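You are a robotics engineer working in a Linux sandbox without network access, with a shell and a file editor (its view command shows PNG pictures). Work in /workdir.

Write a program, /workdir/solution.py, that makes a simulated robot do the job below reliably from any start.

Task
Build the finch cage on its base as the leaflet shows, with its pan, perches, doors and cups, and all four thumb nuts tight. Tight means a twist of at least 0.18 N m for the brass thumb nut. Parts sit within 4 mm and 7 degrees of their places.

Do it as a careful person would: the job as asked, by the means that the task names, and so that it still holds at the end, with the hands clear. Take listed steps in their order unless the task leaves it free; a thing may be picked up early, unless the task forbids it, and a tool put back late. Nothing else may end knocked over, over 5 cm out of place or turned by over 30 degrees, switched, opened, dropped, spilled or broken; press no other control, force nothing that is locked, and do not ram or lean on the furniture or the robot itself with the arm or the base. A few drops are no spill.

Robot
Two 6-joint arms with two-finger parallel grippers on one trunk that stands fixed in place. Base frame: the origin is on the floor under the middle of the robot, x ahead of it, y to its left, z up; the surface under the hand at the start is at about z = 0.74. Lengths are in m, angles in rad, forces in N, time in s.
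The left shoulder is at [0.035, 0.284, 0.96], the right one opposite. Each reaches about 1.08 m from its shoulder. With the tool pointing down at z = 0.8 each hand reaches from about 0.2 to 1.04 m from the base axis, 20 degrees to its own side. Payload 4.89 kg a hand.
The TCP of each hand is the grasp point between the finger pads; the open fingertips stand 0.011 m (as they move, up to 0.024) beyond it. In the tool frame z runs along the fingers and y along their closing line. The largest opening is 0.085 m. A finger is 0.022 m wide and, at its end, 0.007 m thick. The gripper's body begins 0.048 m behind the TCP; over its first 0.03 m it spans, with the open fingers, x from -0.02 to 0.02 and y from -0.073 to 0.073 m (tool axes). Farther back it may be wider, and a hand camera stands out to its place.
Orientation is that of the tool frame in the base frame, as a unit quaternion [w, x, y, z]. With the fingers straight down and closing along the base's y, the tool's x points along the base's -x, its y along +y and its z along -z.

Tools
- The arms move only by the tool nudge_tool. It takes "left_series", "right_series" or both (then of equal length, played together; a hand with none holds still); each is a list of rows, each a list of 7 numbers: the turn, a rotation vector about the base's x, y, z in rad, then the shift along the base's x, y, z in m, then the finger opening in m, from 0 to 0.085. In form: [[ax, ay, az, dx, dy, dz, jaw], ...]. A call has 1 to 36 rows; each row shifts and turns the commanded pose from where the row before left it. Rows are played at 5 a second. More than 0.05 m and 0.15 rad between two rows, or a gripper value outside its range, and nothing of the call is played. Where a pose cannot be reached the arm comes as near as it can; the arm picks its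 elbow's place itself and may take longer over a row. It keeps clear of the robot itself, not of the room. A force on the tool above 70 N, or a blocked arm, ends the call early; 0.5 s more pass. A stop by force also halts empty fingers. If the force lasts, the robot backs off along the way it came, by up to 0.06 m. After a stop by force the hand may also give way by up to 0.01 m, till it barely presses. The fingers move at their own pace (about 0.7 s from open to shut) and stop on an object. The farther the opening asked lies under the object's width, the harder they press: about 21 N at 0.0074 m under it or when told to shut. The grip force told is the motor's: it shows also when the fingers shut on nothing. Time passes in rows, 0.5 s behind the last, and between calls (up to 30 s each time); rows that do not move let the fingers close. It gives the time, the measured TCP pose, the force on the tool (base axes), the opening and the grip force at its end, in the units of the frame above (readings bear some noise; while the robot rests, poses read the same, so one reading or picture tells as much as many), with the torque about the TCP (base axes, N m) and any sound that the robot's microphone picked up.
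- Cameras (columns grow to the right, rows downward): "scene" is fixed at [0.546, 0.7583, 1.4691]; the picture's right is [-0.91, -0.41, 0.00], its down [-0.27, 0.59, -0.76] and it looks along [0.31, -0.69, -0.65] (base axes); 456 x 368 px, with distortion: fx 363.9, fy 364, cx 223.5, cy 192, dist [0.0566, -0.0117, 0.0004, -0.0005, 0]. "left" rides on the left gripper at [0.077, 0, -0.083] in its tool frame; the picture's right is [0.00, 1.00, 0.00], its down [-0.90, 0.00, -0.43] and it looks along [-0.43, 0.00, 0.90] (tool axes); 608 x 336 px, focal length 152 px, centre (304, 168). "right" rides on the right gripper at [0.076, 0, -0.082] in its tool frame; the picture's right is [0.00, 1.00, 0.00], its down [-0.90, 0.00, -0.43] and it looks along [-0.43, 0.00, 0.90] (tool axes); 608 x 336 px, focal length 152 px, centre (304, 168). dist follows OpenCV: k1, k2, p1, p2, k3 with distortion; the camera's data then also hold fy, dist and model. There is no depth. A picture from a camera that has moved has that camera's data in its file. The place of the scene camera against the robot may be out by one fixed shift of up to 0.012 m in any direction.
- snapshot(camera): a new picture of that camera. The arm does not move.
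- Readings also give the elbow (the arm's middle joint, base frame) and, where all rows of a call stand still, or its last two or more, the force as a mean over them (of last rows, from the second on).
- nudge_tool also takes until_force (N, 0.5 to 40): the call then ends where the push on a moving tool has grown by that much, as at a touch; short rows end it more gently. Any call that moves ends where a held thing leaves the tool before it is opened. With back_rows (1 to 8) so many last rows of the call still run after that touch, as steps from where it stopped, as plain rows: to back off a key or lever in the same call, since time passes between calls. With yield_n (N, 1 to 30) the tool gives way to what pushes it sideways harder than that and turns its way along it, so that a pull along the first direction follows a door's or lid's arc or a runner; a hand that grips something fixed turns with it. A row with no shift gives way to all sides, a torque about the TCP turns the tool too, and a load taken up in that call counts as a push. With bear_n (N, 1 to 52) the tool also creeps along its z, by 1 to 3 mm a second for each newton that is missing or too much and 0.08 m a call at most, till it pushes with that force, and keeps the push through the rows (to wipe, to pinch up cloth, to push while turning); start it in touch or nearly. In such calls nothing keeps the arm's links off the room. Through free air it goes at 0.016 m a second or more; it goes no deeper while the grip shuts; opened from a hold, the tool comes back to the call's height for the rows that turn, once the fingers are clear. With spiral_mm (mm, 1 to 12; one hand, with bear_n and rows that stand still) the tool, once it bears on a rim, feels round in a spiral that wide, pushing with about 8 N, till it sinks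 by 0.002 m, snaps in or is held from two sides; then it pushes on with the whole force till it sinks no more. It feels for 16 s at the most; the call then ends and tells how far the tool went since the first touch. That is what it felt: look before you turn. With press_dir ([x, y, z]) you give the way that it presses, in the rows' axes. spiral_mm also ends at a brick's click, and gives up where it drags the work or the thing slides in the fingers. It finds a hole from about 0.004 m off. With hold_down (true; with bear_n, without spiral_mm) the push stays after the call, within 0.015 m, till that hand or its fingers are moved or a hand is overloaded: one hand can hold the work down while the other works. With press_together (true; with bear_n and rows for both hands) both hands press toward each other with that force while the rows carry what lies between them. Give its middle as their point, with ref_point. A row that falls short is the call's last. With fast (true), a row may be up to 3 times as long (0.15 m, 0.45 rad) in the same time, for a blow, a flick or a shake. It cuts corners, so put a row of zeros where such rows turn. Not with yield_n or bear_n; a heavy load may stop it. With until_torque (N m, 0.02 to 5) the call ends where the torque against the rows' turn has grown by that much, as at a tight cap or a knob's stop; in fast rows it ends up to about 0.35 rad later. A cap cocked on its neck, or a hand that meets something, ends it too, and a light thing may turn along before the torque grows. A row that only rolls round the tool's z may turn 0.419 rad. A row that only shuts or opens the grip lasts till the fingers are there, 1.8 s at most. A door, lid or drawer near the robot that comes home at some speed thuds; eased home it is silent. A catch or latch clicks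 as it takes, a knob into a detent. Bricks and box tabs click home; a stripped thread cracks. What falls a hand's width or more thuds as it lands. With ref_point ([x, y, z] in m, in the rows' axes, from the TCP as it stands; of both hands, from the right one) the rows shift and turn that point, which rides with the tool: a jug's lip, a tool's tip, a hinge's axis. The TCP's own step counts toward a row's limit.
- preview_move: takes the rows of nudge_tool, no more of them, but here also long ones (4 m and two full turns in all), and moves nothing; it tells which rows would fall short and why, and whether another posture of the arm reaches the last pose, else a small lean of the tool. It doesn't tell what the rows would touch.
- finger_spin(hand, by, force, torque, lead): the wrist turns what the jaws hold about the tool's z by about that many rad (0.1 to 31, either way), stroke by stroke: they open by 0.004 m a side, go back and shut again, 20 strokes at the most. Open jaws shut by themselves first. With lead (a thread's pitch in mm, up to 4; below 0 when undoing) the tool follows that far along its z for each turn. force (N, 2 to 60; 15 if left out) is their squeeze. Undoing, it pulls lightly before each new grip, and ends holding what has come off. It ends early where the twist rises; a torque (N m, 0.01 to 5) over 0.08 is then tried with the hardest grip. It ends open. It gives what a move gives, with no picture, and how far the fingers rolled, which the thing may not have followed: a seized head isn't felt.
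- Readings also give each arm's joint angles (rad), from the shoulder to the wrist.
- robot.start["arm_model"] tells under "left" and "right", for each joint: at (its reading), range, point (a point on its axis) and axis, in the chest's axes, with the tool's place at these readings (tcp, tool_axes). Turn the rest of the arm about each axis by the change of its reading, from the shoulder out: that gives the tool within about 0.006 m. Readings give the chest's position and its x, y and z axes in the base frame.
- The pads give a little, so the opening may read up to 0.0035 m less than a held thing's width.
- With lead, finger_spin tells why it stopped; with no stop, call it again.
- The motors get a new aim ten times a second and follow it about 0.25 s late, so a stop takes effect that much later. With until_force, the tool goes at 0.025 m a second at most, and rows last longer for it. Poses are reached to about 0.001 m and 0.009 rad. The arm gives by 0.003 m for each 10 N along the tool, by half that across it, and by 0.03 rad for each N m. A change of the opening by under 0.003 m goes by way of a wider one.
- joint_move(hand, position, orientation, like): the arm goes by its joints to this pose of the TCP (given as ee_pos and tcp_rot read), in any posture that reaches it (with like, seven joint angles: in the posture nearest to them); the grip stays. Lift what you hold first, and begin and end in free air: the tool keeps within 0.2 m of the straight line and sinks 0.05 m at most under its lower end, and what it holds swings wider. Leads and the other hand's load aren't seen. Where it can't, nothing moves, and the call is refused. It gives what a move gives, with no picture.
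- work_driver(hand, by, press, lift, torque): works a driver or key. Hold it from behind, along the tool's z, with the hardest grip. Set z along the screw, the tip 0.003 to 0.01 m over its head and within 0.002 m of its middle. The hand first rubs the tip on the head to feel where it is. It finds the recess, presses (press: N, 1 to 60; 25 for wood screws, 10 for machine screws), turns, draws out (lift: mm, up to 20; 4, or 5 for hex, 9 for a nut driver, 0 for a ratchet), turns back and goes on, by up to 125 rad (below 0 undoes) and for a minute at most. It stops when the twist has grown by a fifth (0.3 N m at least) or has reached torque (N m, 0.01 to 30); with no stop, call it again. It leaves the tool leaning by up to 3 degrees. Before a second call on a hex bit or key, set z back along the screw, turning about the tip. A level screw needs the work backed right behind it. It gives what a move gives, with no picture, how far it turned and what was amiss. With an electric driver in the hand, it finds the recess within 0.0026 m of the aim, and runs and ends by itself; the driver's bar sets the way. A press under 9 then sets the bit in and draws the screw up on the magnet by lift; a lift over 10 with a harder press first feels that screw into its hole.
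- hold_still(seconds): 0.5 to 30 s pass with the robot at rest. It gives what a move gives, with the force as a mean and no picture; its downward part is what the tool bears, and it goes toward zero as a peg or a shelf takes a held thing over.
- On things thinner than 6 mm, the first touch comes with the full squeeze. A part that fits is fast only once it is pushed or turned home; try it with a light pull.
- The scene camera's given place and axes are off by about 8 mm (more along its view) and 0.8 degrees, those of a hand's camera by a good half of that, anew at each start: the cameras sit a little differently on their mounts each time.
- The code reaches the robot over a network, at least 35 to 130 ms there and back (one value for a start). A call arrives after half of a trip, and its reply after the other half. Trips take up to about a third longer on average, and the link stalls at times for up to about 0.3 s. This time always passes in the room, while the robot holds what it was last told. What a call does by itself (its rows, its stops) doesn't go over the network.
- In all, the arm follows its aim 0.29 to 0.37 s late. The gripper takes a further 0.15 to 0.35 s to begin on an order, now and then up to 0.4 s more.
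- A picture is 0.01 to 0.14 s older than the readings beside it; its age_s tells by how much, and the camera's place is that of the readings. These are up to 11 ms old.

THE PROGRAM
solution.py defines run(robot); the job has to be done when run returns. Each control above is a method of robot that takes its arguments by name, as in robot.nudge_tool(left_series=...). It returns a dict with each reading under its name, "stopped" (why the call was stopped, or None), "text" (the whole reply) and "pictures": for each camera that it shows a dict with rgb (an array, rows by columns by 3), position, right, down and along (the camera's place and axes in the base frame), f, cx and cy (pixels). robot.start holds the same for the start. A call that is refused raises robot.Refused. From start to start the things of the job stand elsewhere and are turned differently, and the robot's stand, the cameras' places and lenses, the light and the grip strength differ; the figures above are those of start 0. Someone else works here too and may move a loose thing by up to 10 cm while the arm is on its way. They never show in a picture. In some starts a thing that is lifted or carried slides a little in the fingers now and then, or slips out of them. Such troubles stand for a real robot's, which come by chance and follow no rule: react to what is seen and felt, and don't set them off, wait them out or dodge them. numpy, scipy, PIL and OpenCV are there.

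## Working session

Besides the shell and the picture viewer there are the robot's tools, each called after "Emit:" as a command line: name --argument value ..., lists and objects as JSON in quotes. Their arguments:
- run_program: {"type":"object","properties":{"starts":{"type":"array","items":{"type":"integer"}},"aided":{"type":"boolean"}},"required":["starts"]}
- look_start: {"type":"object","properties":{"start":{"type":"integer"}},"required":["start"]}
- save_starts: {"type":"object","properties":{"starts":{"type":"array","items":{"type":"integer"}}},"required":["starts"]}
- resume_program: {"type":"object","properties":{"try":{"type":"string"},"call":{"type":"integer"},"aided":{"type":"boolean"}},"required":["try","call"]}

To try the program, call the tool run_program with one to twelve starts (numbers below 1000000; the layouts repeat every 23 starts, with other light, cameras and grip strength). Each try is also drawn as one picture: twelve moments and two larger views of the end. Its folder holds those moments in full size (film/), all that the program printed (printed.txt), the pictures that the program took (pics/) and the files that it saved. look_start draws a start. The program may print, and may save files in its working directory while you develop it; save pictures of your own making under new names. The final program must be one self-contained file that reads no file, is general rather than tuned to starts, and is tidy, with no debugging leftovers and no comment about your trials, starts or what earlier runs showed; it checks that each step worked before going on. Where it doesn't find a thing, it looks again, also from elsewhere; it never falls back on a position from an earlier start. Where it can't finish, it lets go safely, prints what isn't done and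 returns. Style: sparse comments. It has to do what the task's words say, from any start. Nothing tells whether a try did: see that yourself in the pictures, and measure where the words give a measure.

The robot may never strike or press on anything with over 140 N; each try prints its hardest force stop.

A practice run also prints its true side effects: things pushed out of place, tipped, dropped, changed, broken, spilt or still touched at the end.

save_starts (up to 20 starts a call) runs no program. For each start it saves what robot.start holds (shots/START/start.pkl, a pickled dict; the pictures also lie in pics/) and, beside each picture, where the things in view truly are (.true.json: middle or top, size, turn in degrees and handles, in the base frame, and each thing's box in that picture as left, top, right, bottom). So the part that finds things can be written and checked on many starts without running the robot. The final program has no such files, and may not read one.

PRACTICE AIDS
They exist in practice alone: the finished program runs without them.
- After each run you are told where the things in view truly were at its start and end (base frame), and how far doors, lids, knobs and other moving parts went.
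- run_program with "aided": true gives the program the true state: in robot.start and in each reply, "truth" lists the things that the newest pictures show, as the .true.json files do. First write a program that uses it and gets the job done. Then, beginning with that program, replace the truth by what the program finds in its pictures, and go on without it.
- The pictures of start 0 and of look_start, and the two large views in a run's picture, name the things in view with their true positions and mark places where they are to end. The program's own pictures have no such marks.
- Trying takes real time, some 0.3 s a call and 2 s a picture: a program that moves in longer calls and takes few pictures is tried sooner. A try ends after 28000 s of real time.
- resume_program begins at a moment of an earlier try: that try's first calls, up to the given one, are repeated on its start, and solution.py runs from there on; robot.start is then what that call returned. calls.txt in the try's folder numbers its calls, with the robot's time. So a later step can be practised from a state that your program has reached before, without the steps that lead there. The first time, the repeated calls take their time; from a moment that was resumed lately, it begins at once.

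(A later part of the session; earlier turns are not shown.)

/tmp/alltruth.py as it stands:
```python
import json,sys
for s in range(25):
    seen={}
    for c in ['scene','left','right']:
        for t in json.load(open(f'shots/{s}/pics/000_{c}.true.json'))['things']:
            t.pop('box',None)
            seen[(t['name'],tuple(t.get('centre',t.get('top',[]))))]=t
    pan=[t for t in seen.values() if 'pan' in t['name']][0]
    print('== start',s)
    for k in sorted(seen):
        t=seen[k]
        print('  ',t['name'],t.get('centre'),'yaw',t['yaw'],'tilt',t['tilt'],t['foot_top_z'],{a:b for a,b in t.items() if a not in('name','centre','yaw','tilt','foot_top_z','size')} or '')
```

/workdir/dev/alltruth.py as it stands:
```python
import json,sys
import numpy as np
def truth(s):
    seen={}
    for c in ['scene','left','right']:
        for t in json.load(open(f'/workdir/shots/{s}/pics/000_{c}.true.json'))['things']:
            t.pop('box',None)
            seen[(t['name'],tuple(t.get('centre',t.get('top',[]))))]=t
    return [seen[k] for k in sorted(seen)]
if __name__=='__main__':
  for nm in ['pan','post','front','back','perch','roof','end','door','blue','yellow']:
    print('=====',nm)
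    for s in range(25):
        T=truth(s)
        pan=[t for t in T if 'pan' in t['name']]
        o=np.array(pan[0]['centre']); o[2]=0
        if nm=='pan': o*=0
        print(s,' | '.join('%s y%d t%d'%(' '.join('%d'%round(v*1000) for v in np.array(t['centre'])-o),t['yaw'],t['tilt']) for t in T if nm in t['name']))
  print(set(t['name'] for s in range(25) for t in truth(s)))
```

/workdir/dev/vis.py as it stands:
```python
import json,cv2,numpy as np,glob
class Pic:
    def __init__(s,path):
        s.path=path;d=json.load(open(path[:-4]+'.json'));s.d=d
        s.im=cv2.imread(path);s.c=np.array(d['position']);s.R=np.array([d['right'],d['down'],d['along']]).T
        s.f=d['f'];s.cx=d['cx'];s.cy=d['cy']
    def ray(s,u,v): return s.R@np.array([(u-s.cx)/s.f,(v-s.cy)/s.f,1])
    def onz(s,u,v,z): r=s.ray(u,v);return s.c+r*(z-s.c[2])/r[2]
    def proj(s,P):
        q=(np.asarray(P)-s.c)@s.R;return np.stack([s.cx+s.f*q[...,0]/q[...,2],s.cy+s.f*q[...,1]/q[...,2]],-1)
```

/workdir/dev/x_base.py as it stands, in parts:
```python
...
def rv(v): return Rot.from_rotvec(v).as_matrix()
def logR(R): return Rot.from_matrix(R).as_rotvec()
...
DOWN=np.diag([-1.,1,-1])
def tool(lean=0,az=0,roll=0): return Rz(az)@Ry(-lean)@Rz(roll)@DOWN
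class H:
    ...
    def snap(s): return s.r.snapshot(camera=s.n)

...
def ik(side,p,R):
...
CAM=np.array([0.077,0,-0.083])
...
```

Emit:
run_program --starts '[2]' --aided true

```text
start 2: the program ran to its end; ended at 86 s after 82 calls; force stops 0; side effects: none; picture: runs/005_start2/film.png
truly, at the start (base frame, m): zinc sand pan middle [0.695, -0.05, 0.763], turned -90.0 degrees; grooved post middle [0.865, 0.175, 0.824], turned -90.0 degrees; grooved post middle [0.865, -0.275, 0.824], turned -90.0 degrees; grooved post middle [0.865, 0.237, 0.824], turned -90.0 degrees; grooved post middle [0.865, -0.337, 0.824], turned -90.0 degrees; cage front middle [0.953, 0.283, 0.821], turned -90.0 degrees; cage back middle [1.021, 0.283, 0.821], turned 90.0 degrees; ringed cage end middle [0.73, 0.342, 0.82], turned -180.0 degrees; yellow seed cup middle [1.071, 0.281, 0.771], turned 76.0 degrees; sliding mesh door middle [0.733, 0.204, 0.763], turned -132.0 degrees; wooden perch middle [0.704, -0.315, 0.769], turned 0.0 degrees; ringed cage end middle [0.778, -0.568, 0.758], turned -4.0 degrees; blue water cup middle [0.875, -0.215, 0.771], turned -131.0 degrees; sliding mesh door middle [0.779, 0.389, 0.757], turned 10.0 degrees; wooden perch middle [0.769, -0.315, 0.769], turned 0.0 degrees; cage roof middle [1.062, -0.44, 0.776], turned -141.0 degrees
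truly, at the end (base frame, m): zinc sand pan middle [0.695, -0.05, 0.763], turned -90.0 degrees; grooved post middle [0.865, 0.175, 0.824], turned -90.0 degrees; grooved post middle [0.865, -0.275, 0.824], turned -90.0 degrees; grooved post middle [0.865, 0.237, 0.824], turned -90.0 degrees; grooved post middle [0.865, -0.337, 0.824], turned -90.0 degrees; cage front middle [0.953, 0.283, 0.821], turned -90.0 degrees; cage back middle [1.021, 0.283, 0.821], turned 90.0 degrees; ringed cage end middle [0.73, 0.342, 0.82], turned -180.0 degrees; yellow seed cup middle [1.071, 0.281, 0.771], turned 76.0 degrees; sliding mesh door middle [0.733, 0.204, 0.763], turned -132.0 degrees; wooden perch middle [0.704, -0.315, 0.769], turned 0.0 degrees; ringed cage end middle [0.777, -0.568, 0.758], turned -5.0 degrees; blue water cup middle [0.875, -0.215, 0.771], turned -131.0 degrees; sliding mesh door middle [0.779, 0.389, 0.757], turned 10.0 degrees; wooden perch middle [0.769, -0.315, 0.769], turned 0.0 degrees; cage roof middle [1.062, -0.44, 0.776], turned -141.0 degrees
skip [1.045  0.0049 1.0542]
119.64051246643066
```

```bash
cd /workdir; ls runs/005_start2/pics/*.png | xargs -n1 basename | tr '\n' ' '; cd dev; python3 - <<'E'
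from vis import *
fs=sorted(glob.glob('../runs/005_start2/pics/*left.png'))[1:4]+sorted(glob.glob('../runs/005_start2/pics/*right.png'))[1:8]
S,Y=np.meshgrid(np.linspace(1.02,-0.02,1040),np.linspace(0.17,-0.27,1500),indexing='ij')
P=np.stack([0.961+0.149*S,Y,0.76+0.252*S],-1)
for i,f in enumerate(fs):
    p=Pic(f);uv=p.proj(P).astype(np.float32)
    cv2.imwrite(f'/tmp/leaf{i}.png',cv2.remap(p.im,uv[...,0],uv[...,1],cv2.INTER_LANCZOS4))
a=cv2.imread('/tmp/leaf0.png');b=cv2.imread('/tmp/leaf3.png')
cv2.imwrite('/tmp/a.png',np.hstack([a[:,:750],b[:,750:]]))
cv2.imwrite('/tmp/b.png',cv2.imread('/tmp/leaf8.png')[380:])
E
```

```text
000_left.png 000_right.png 000_scene.png 003_left.png 006_left.png 008_left.png 010_left.png 012_left.png 015_left.png 017_left.png 019_left.png 022_left.png 024_left.png 027_left.png 029_left.png 031_left.png 034_left.png 036_left.png 038_left.png 041_left.png 043_left.png 045_left.png 048_left.png 050_left.png 054_right.png 056_right.png 058_right.png 061_right.png 063_right.png 066_right.png 068_right.png 070_right.png 073_right.png 075_right.png 077_right.png 079_right.png 082_right.png 084_right.png 086_right.png 089_right.png 091_right.png 093_right.png 096_right.png 
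```

View /tmp/a.png

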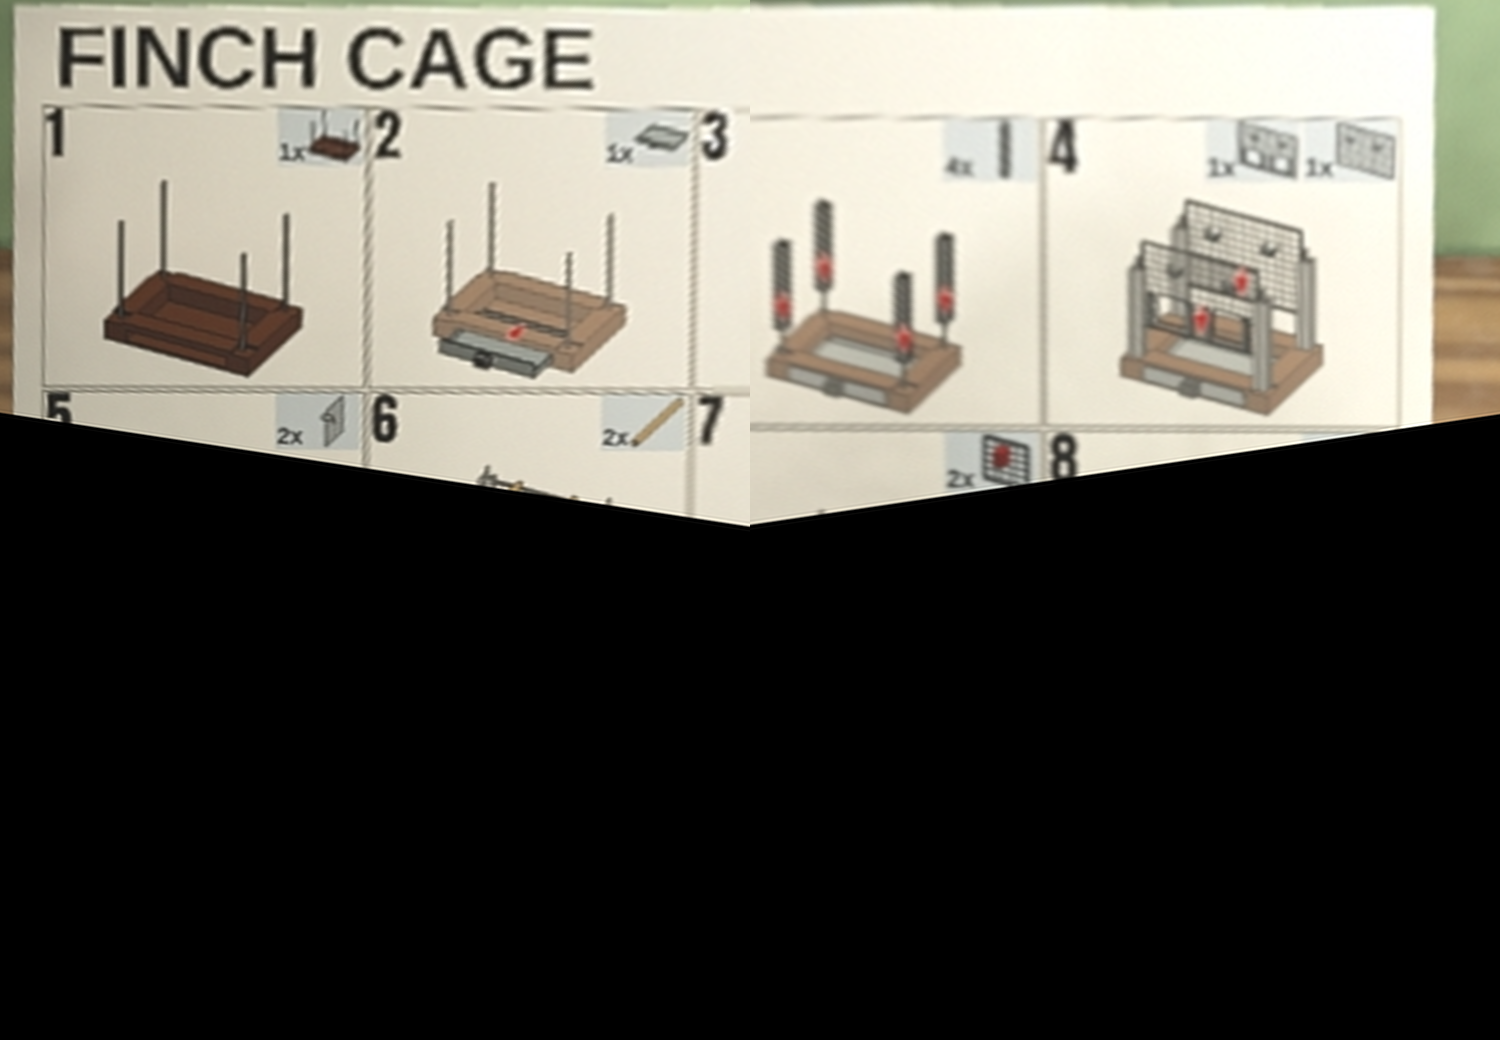

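View /tmp/b.png

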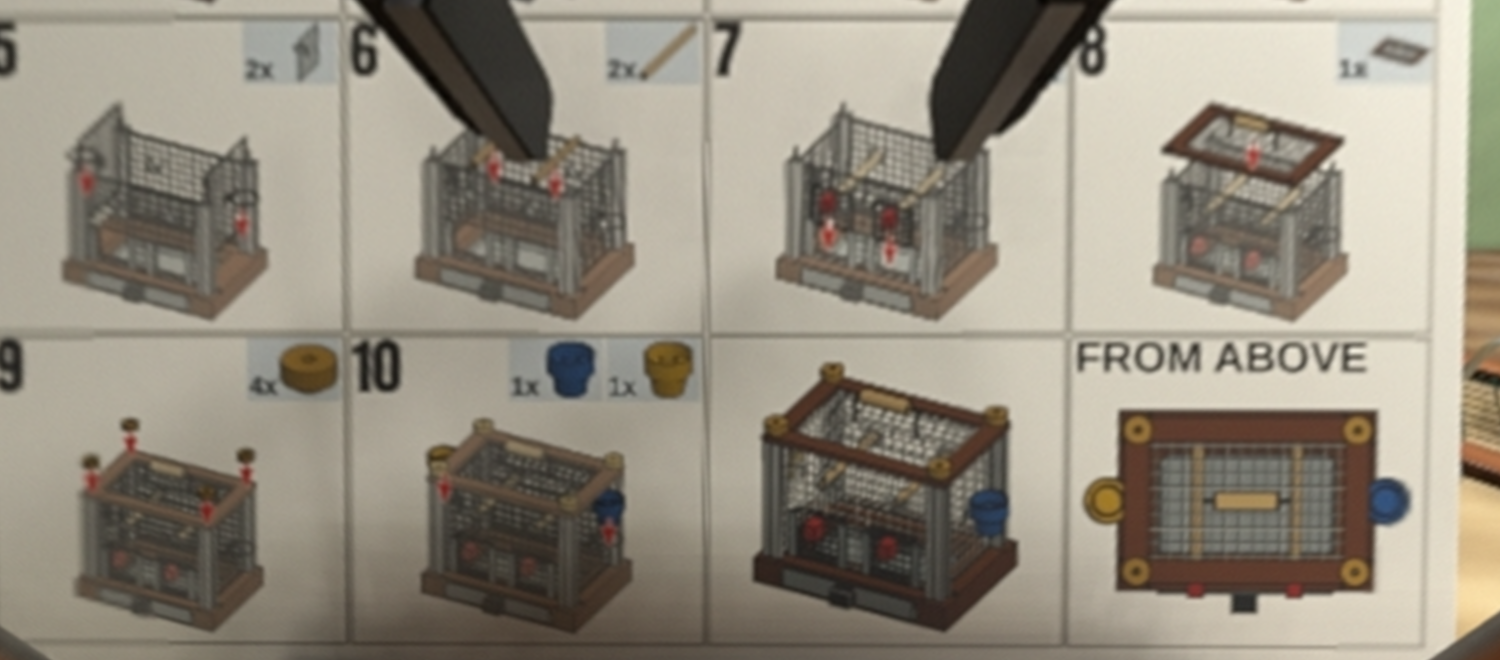

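```bash
cd /workdir
cat > dev/mont.py <<'E'
import sys,cv2,glob,numpy as np
# mont.py run scale x0 y0 x1 y1 cols ids...
run=glob.glob(f'/workdir/runs/{sys.argv[1]}*')[0];s=float(sys.argv[2]);x0,y0,x1,y1,cols=map(int,sys.argv[3:8]);ims=[]
for i in sys.argv[8:]:
    f=sorted(glob.glob(f'{run}/pics/{int(i):03d}_*.png'))[0]
    im=cv2.resize(cv2.imread(f)[y0:y1,x0:x1][::-1,::-1],None,fx=s,fy=s,interpolation=cv2.INTER_CUBIC)
    cv2.putText(im,i,(5,20),0,0.7,(0,255,0),2);ims.append(im)
while len(ims)%cols: ims.append(ims[0]*0)
cv2.imwrite('/tmp/a.png',np.vstack([np.hstack(ims[i:i+cols]) for i in range(0,len(ims),cols)]))
E
python3 dev/mont.py 005 3 154 0 454 220 2 10 12 15 17; cp /tmp/a.png /tmp/b.png;  python3 dev/mont.py 005 3 204 0 404 200 3 19 22 24 27 29 48
```

```text
(no output)
```

View /tmp/b.png

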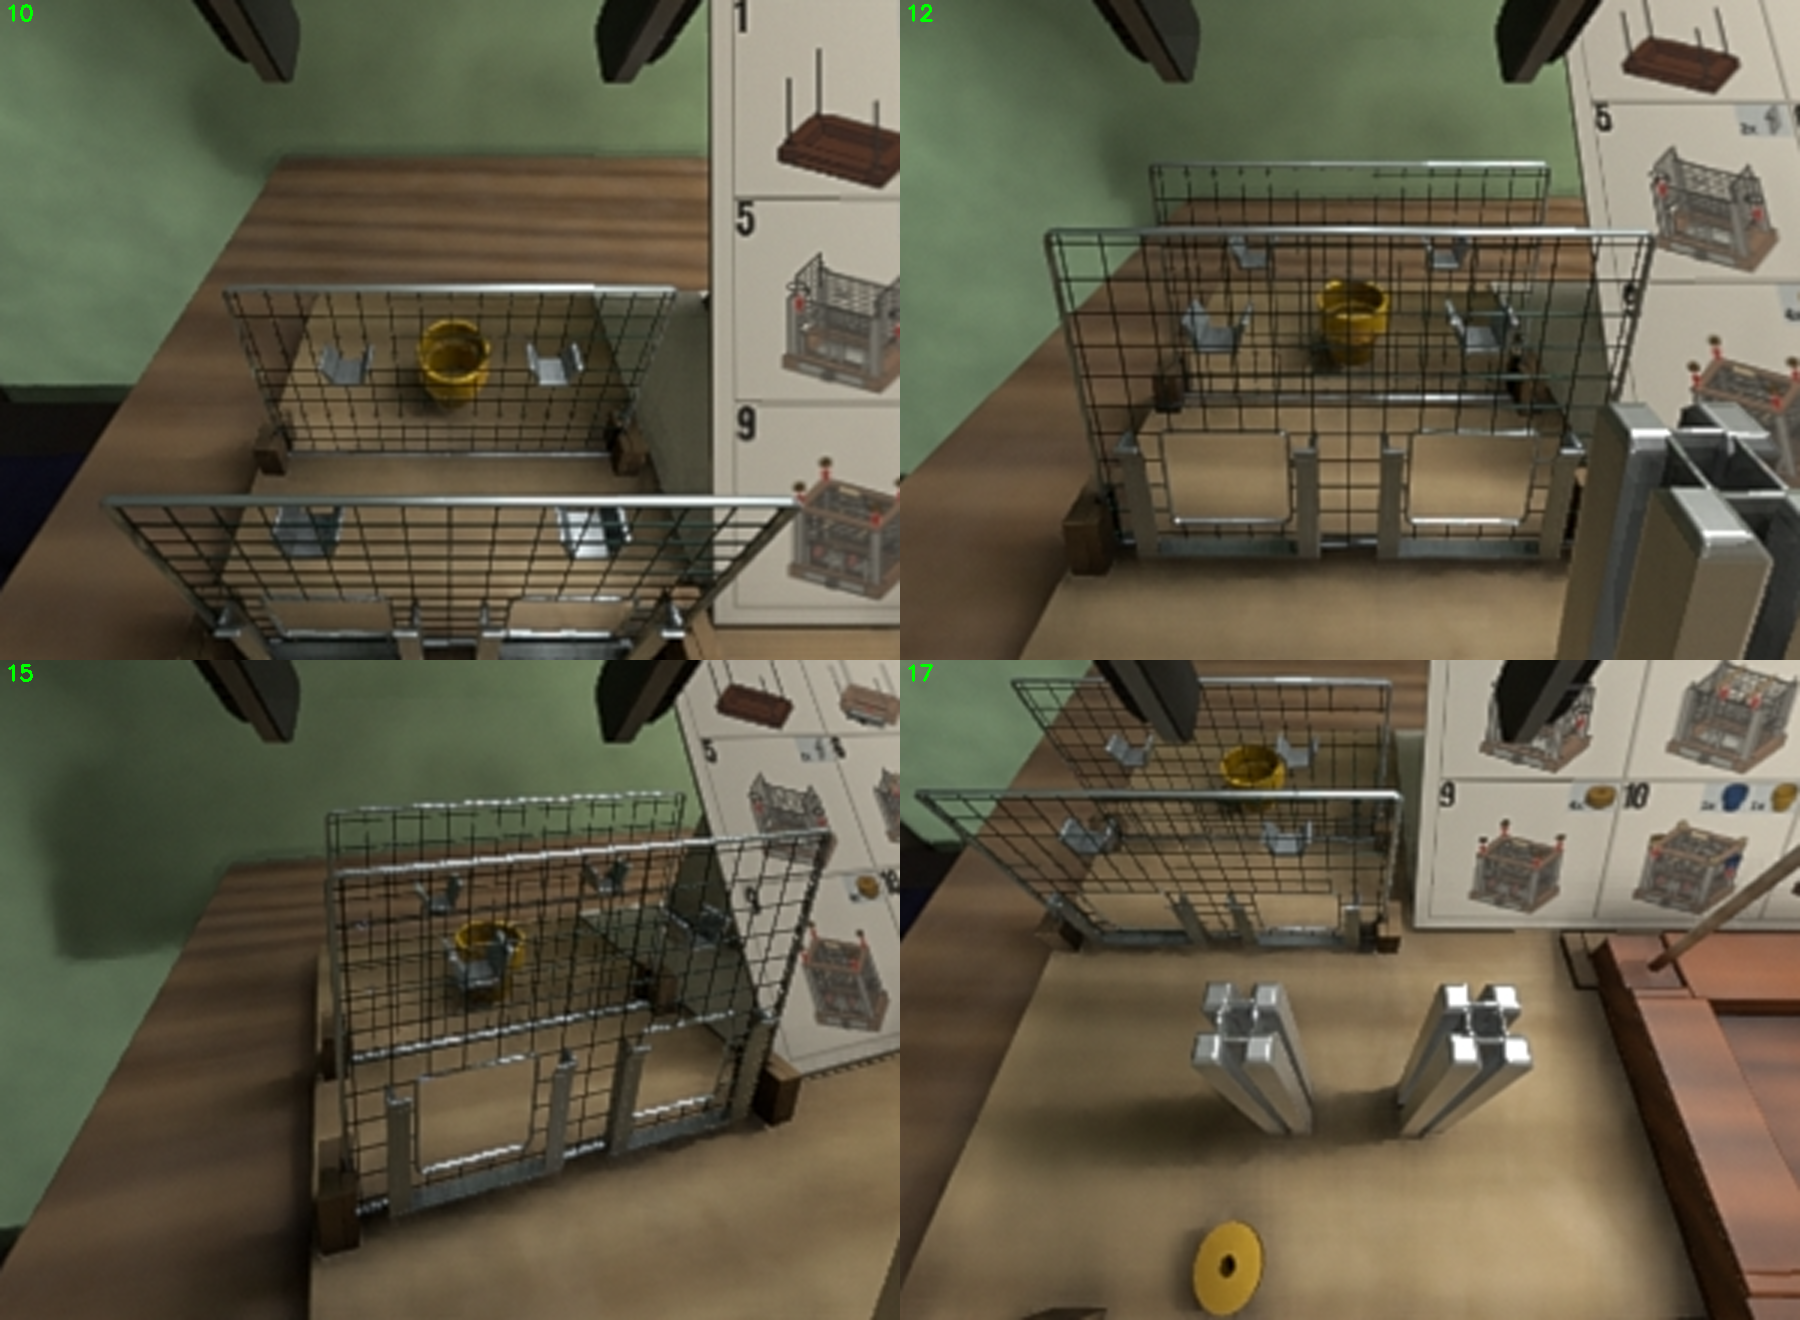

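View /tmp/a.png

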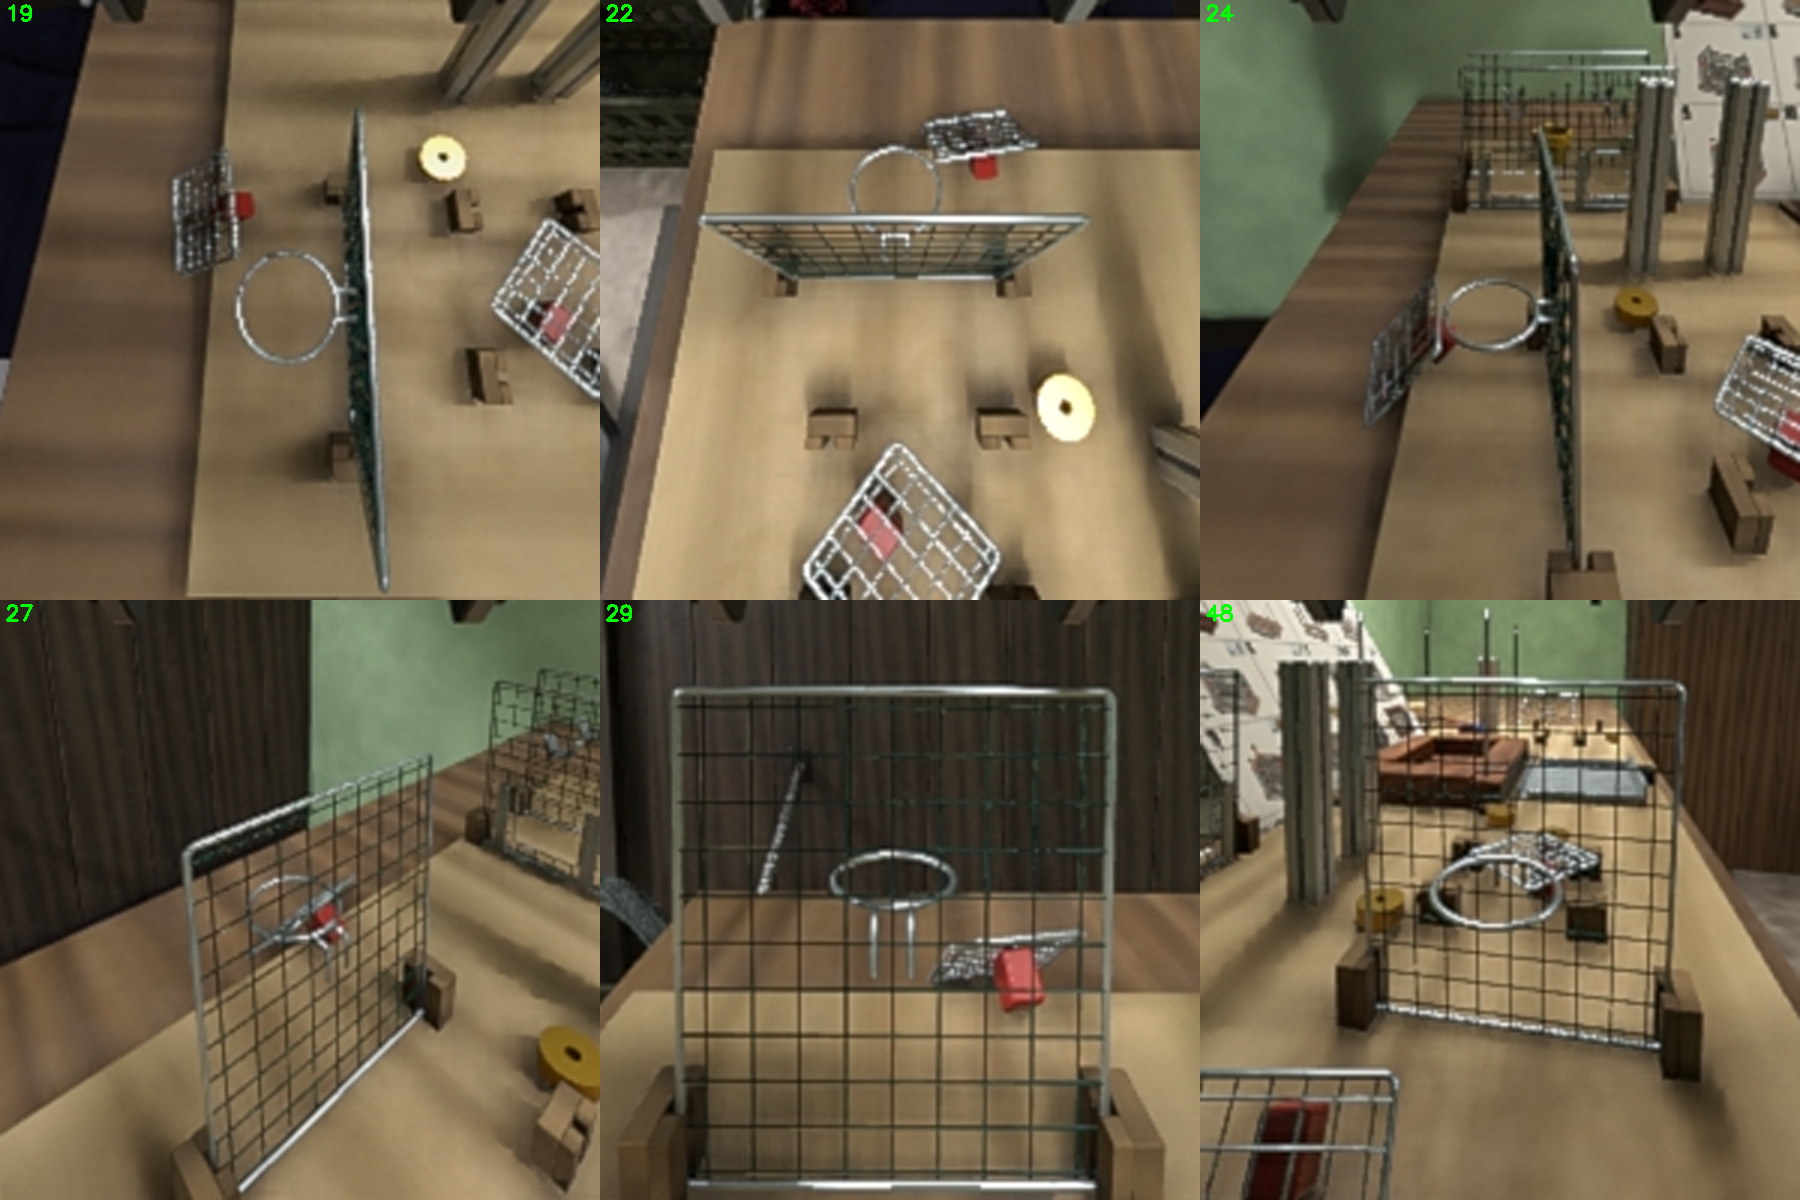

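```bash
cd /workdir; python3 dev/mont.py 005 3 204 0 404 200 3 36 38 73 79 82 86; cp /tmp/a.png /tmp/b.png;  python3 dev/mont.py 005 3 154 0 454 200 2 89 91 93 63
```

```text
(no output)
```

View /tmp/b.png

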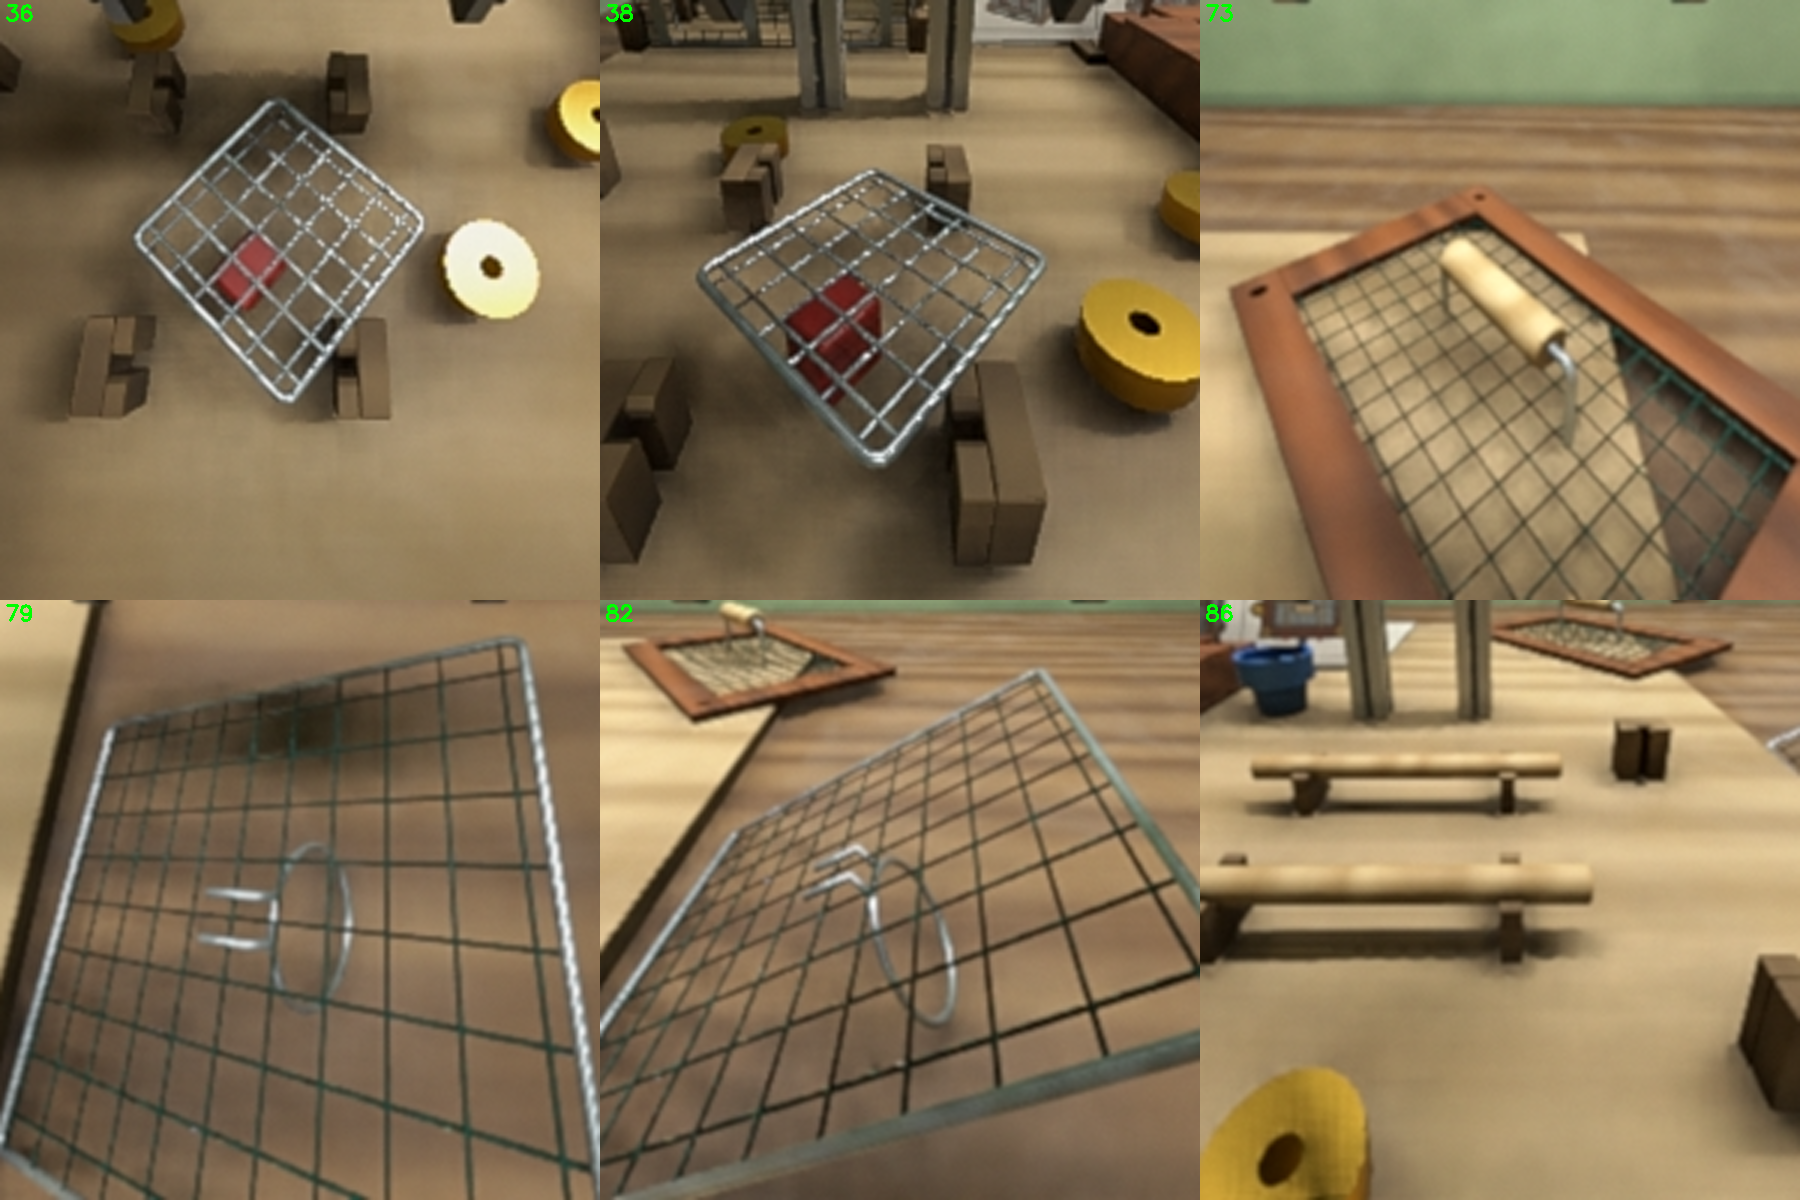

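View /tmp/a.png

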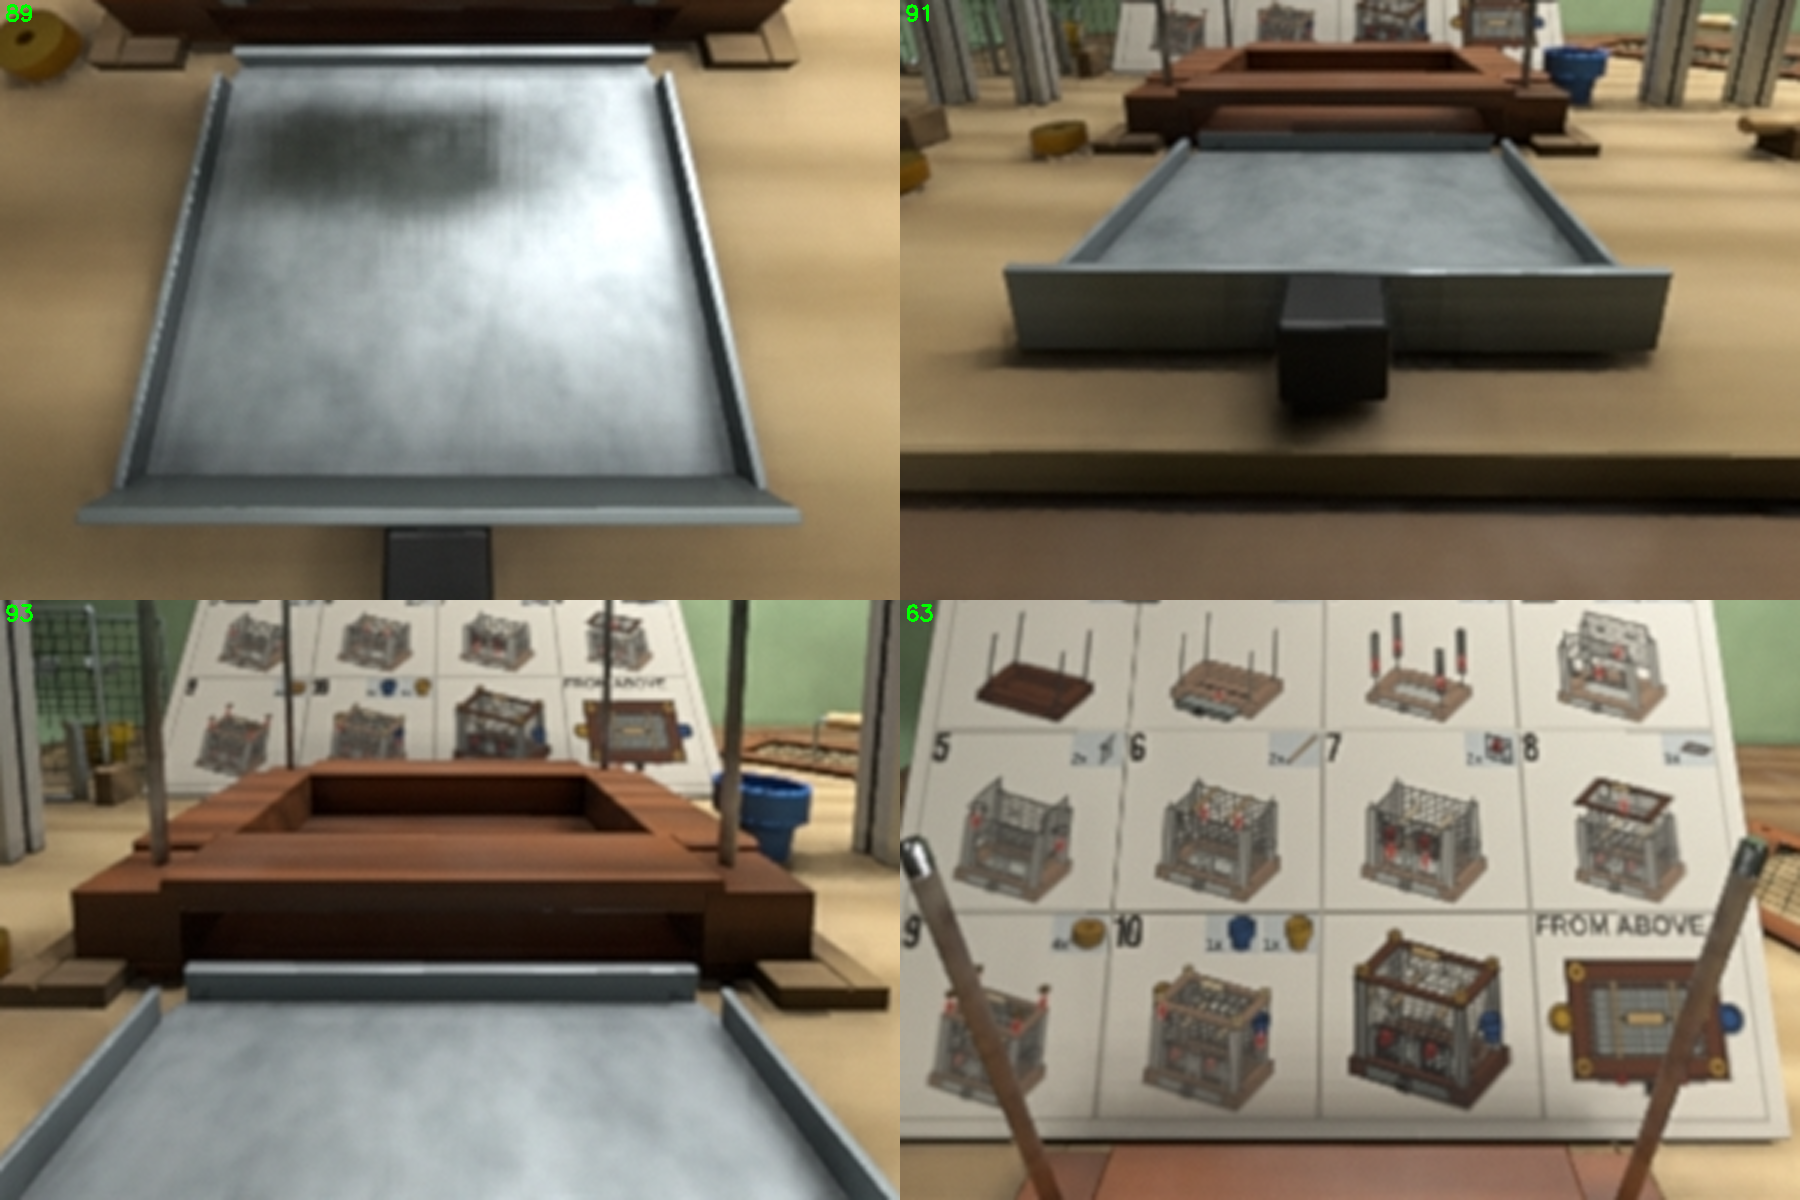

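```bash
cd /workdir
cat > dev/ba.py <<'E'
from vis import *
from x_base import *
from scipy.optimize import least_squares
import sys
def calib(fs):
    P=[Pic(f) for f in fs];sift=cv2.SIFT_create(contrastThreshold=0.02,enable_precise_upscale=True)
    m=np.zeros((336,608),np.uint8);m[:185]=255
    K=[sift.detectAndCompute(cv2.cvtColor(p.im,cv2.COLOR_BGR2GRAY),m) for p in P]
    M=[]
    for i in range(len(P)):
        for j in range(i):
            if np.linalg.norm(P[i].c-P[j].c)<0.03: continue
            for a,b in cv2.BFMatcher().knnMatch(K[i][1],K[j][1],2):
                if a.distance<0.7*b.distance: M.append((i,j,*K[i][0][a.queryIdx].pt,*K[j][0][a.trainIdx].pt))
    M=np.array(M);I=M[:,0].astype(int);J=M[:,1].astype(int)
    Rs=np.array([p.R for p in P]);Cs=np.array([p.c for p in P])
    def res(x):
        R=Rs@rv(x[3:6]);C=Cs+Rs@x[:3];f=151.6*(1+x[6])
        def ray(I,uv): return np.einsum('nij,nj->ni',R[I],np.c_[(uv-[303.5,167.5])/f,np.ones(len(I))])
        a=ray(I,M[:,2:4]);b=ray(J,M[:,4:6]);t=C[I]-C[J]
        na=np.einsum('nji,nj->ni',R[I],np.cross(t,b));nb=np.einsum('nji,nj->ni',R[J],np.cross(t,a))
        return f*(np.cross(t,b)*a).sum(1)/np.sqrt((na[:,:2]**2).sum(1)+(nb[:,:2]**2).sum(1))
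    x=np.zeros(7)
    for sc in (3,1,0.3): r=least_squares(res,x,loss='cauchy',f_scale=sc,x_scale=0.001);x=r.x
    e=res(x);ok=abs(e)<1;Jm=r.jac
    print(len(M),ok.sum(),np.median(abs(e[ok])),x*1000,np.sqrt(np.diag(np.linalg.inv(Jm.T@Jm)))*300)
    return x
if __name__=='__main__':
    run=glob.glob(f'/workdir/runs/{sys.argv[1]}*')[0]
    for h in ('left','right'): calib(sorted(glob.glob(f'{run}/pics/*{h}.png')))
E
cd dev; python3 ba.py 005; cd ..
cat > solution.py <<'E'
import sys; sys.path.insert(0,'/workdir/dev')
from x_base import *
def both(L,R,pl,Rl,pr,Rr):
    rows={};n=1
    for h,p,Q in ((L,pl,Rl),(R,pr,Rr)):
        n=max(n,np.ceil(np.linalg.norm(p-h.p)/0.048),np.ceil(np.linalg.norm(logR(Q@h.R.T))/0.145))
    n=int(n)
    for h,p,Q in ((L,pl,Rl),(R,pr,Rr)):
        if ik(h.n,p,Q)[1]<0.003: print('far',h.n,p)
        rows[h.n+'_series']=[list(logR(Q@h.R.T)/n)+list((p-h.p)/n)+[0.085]]*n+[[0]*6+[0.085]]
        h.p=p;h.R=Q
    o=L.r.nudge_tool(**rows)
    if o['stopped']:print(o['stopped'])
    L.snap();R.snap()
def run(robot):
    t=time.time()
    L=H(robot,'left');R=H(robot,'right')
    T=robot.start['truth']
    C=np.array([x['centre'] for x in T if 'pan' in x['name']][0])+[0.17,0,0];C[2]=0.752
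    M=np.diag([1.,-1,1])
    def view(c,Q,o=C):
        Qr=M@Q@M
        both(L,R,o+c-Q@CAM,Q,o+M@c-Qr@CAM,Qr)
    view(np.array([0.66,0.22,1.14]),tool(20),np.zeros(3))
    view(np.array([-0.17,0.17,0.22]),tool(35,-25))
    view(np.array([-0.06,0.22,0.27]),tool(35,-60,-25))
    view(np.array([0.02,0.33,0.28]),tool(35,0))
    view(np.array([-0.13,0.45,0.27]),tool(5,0))
    view(np.array([-0.15,0.2,0.27]),tool(8,0))
    view(np.array([-0.2,0.35,0.29]),tool(0,0,90))
    print(t,time.time()-t)
E
```

```text
2430 808 0.16656429043341464 [ -0.2953   0.0506 -10.7764   0.1766   0.6091  -5.0066   0.5242] [0.3079 0.3306 0.3314 0.6714 0.5806 0.3587 1.4336]
4091 2348 0.1708644979330866 [-2.3421  0.2105  7.8387  5.0275  4.0394 -0.7855 -2.049 ] [0.6929 0.4349 0.3118 0.3524 0.2849 0.1565 0.7674]
```

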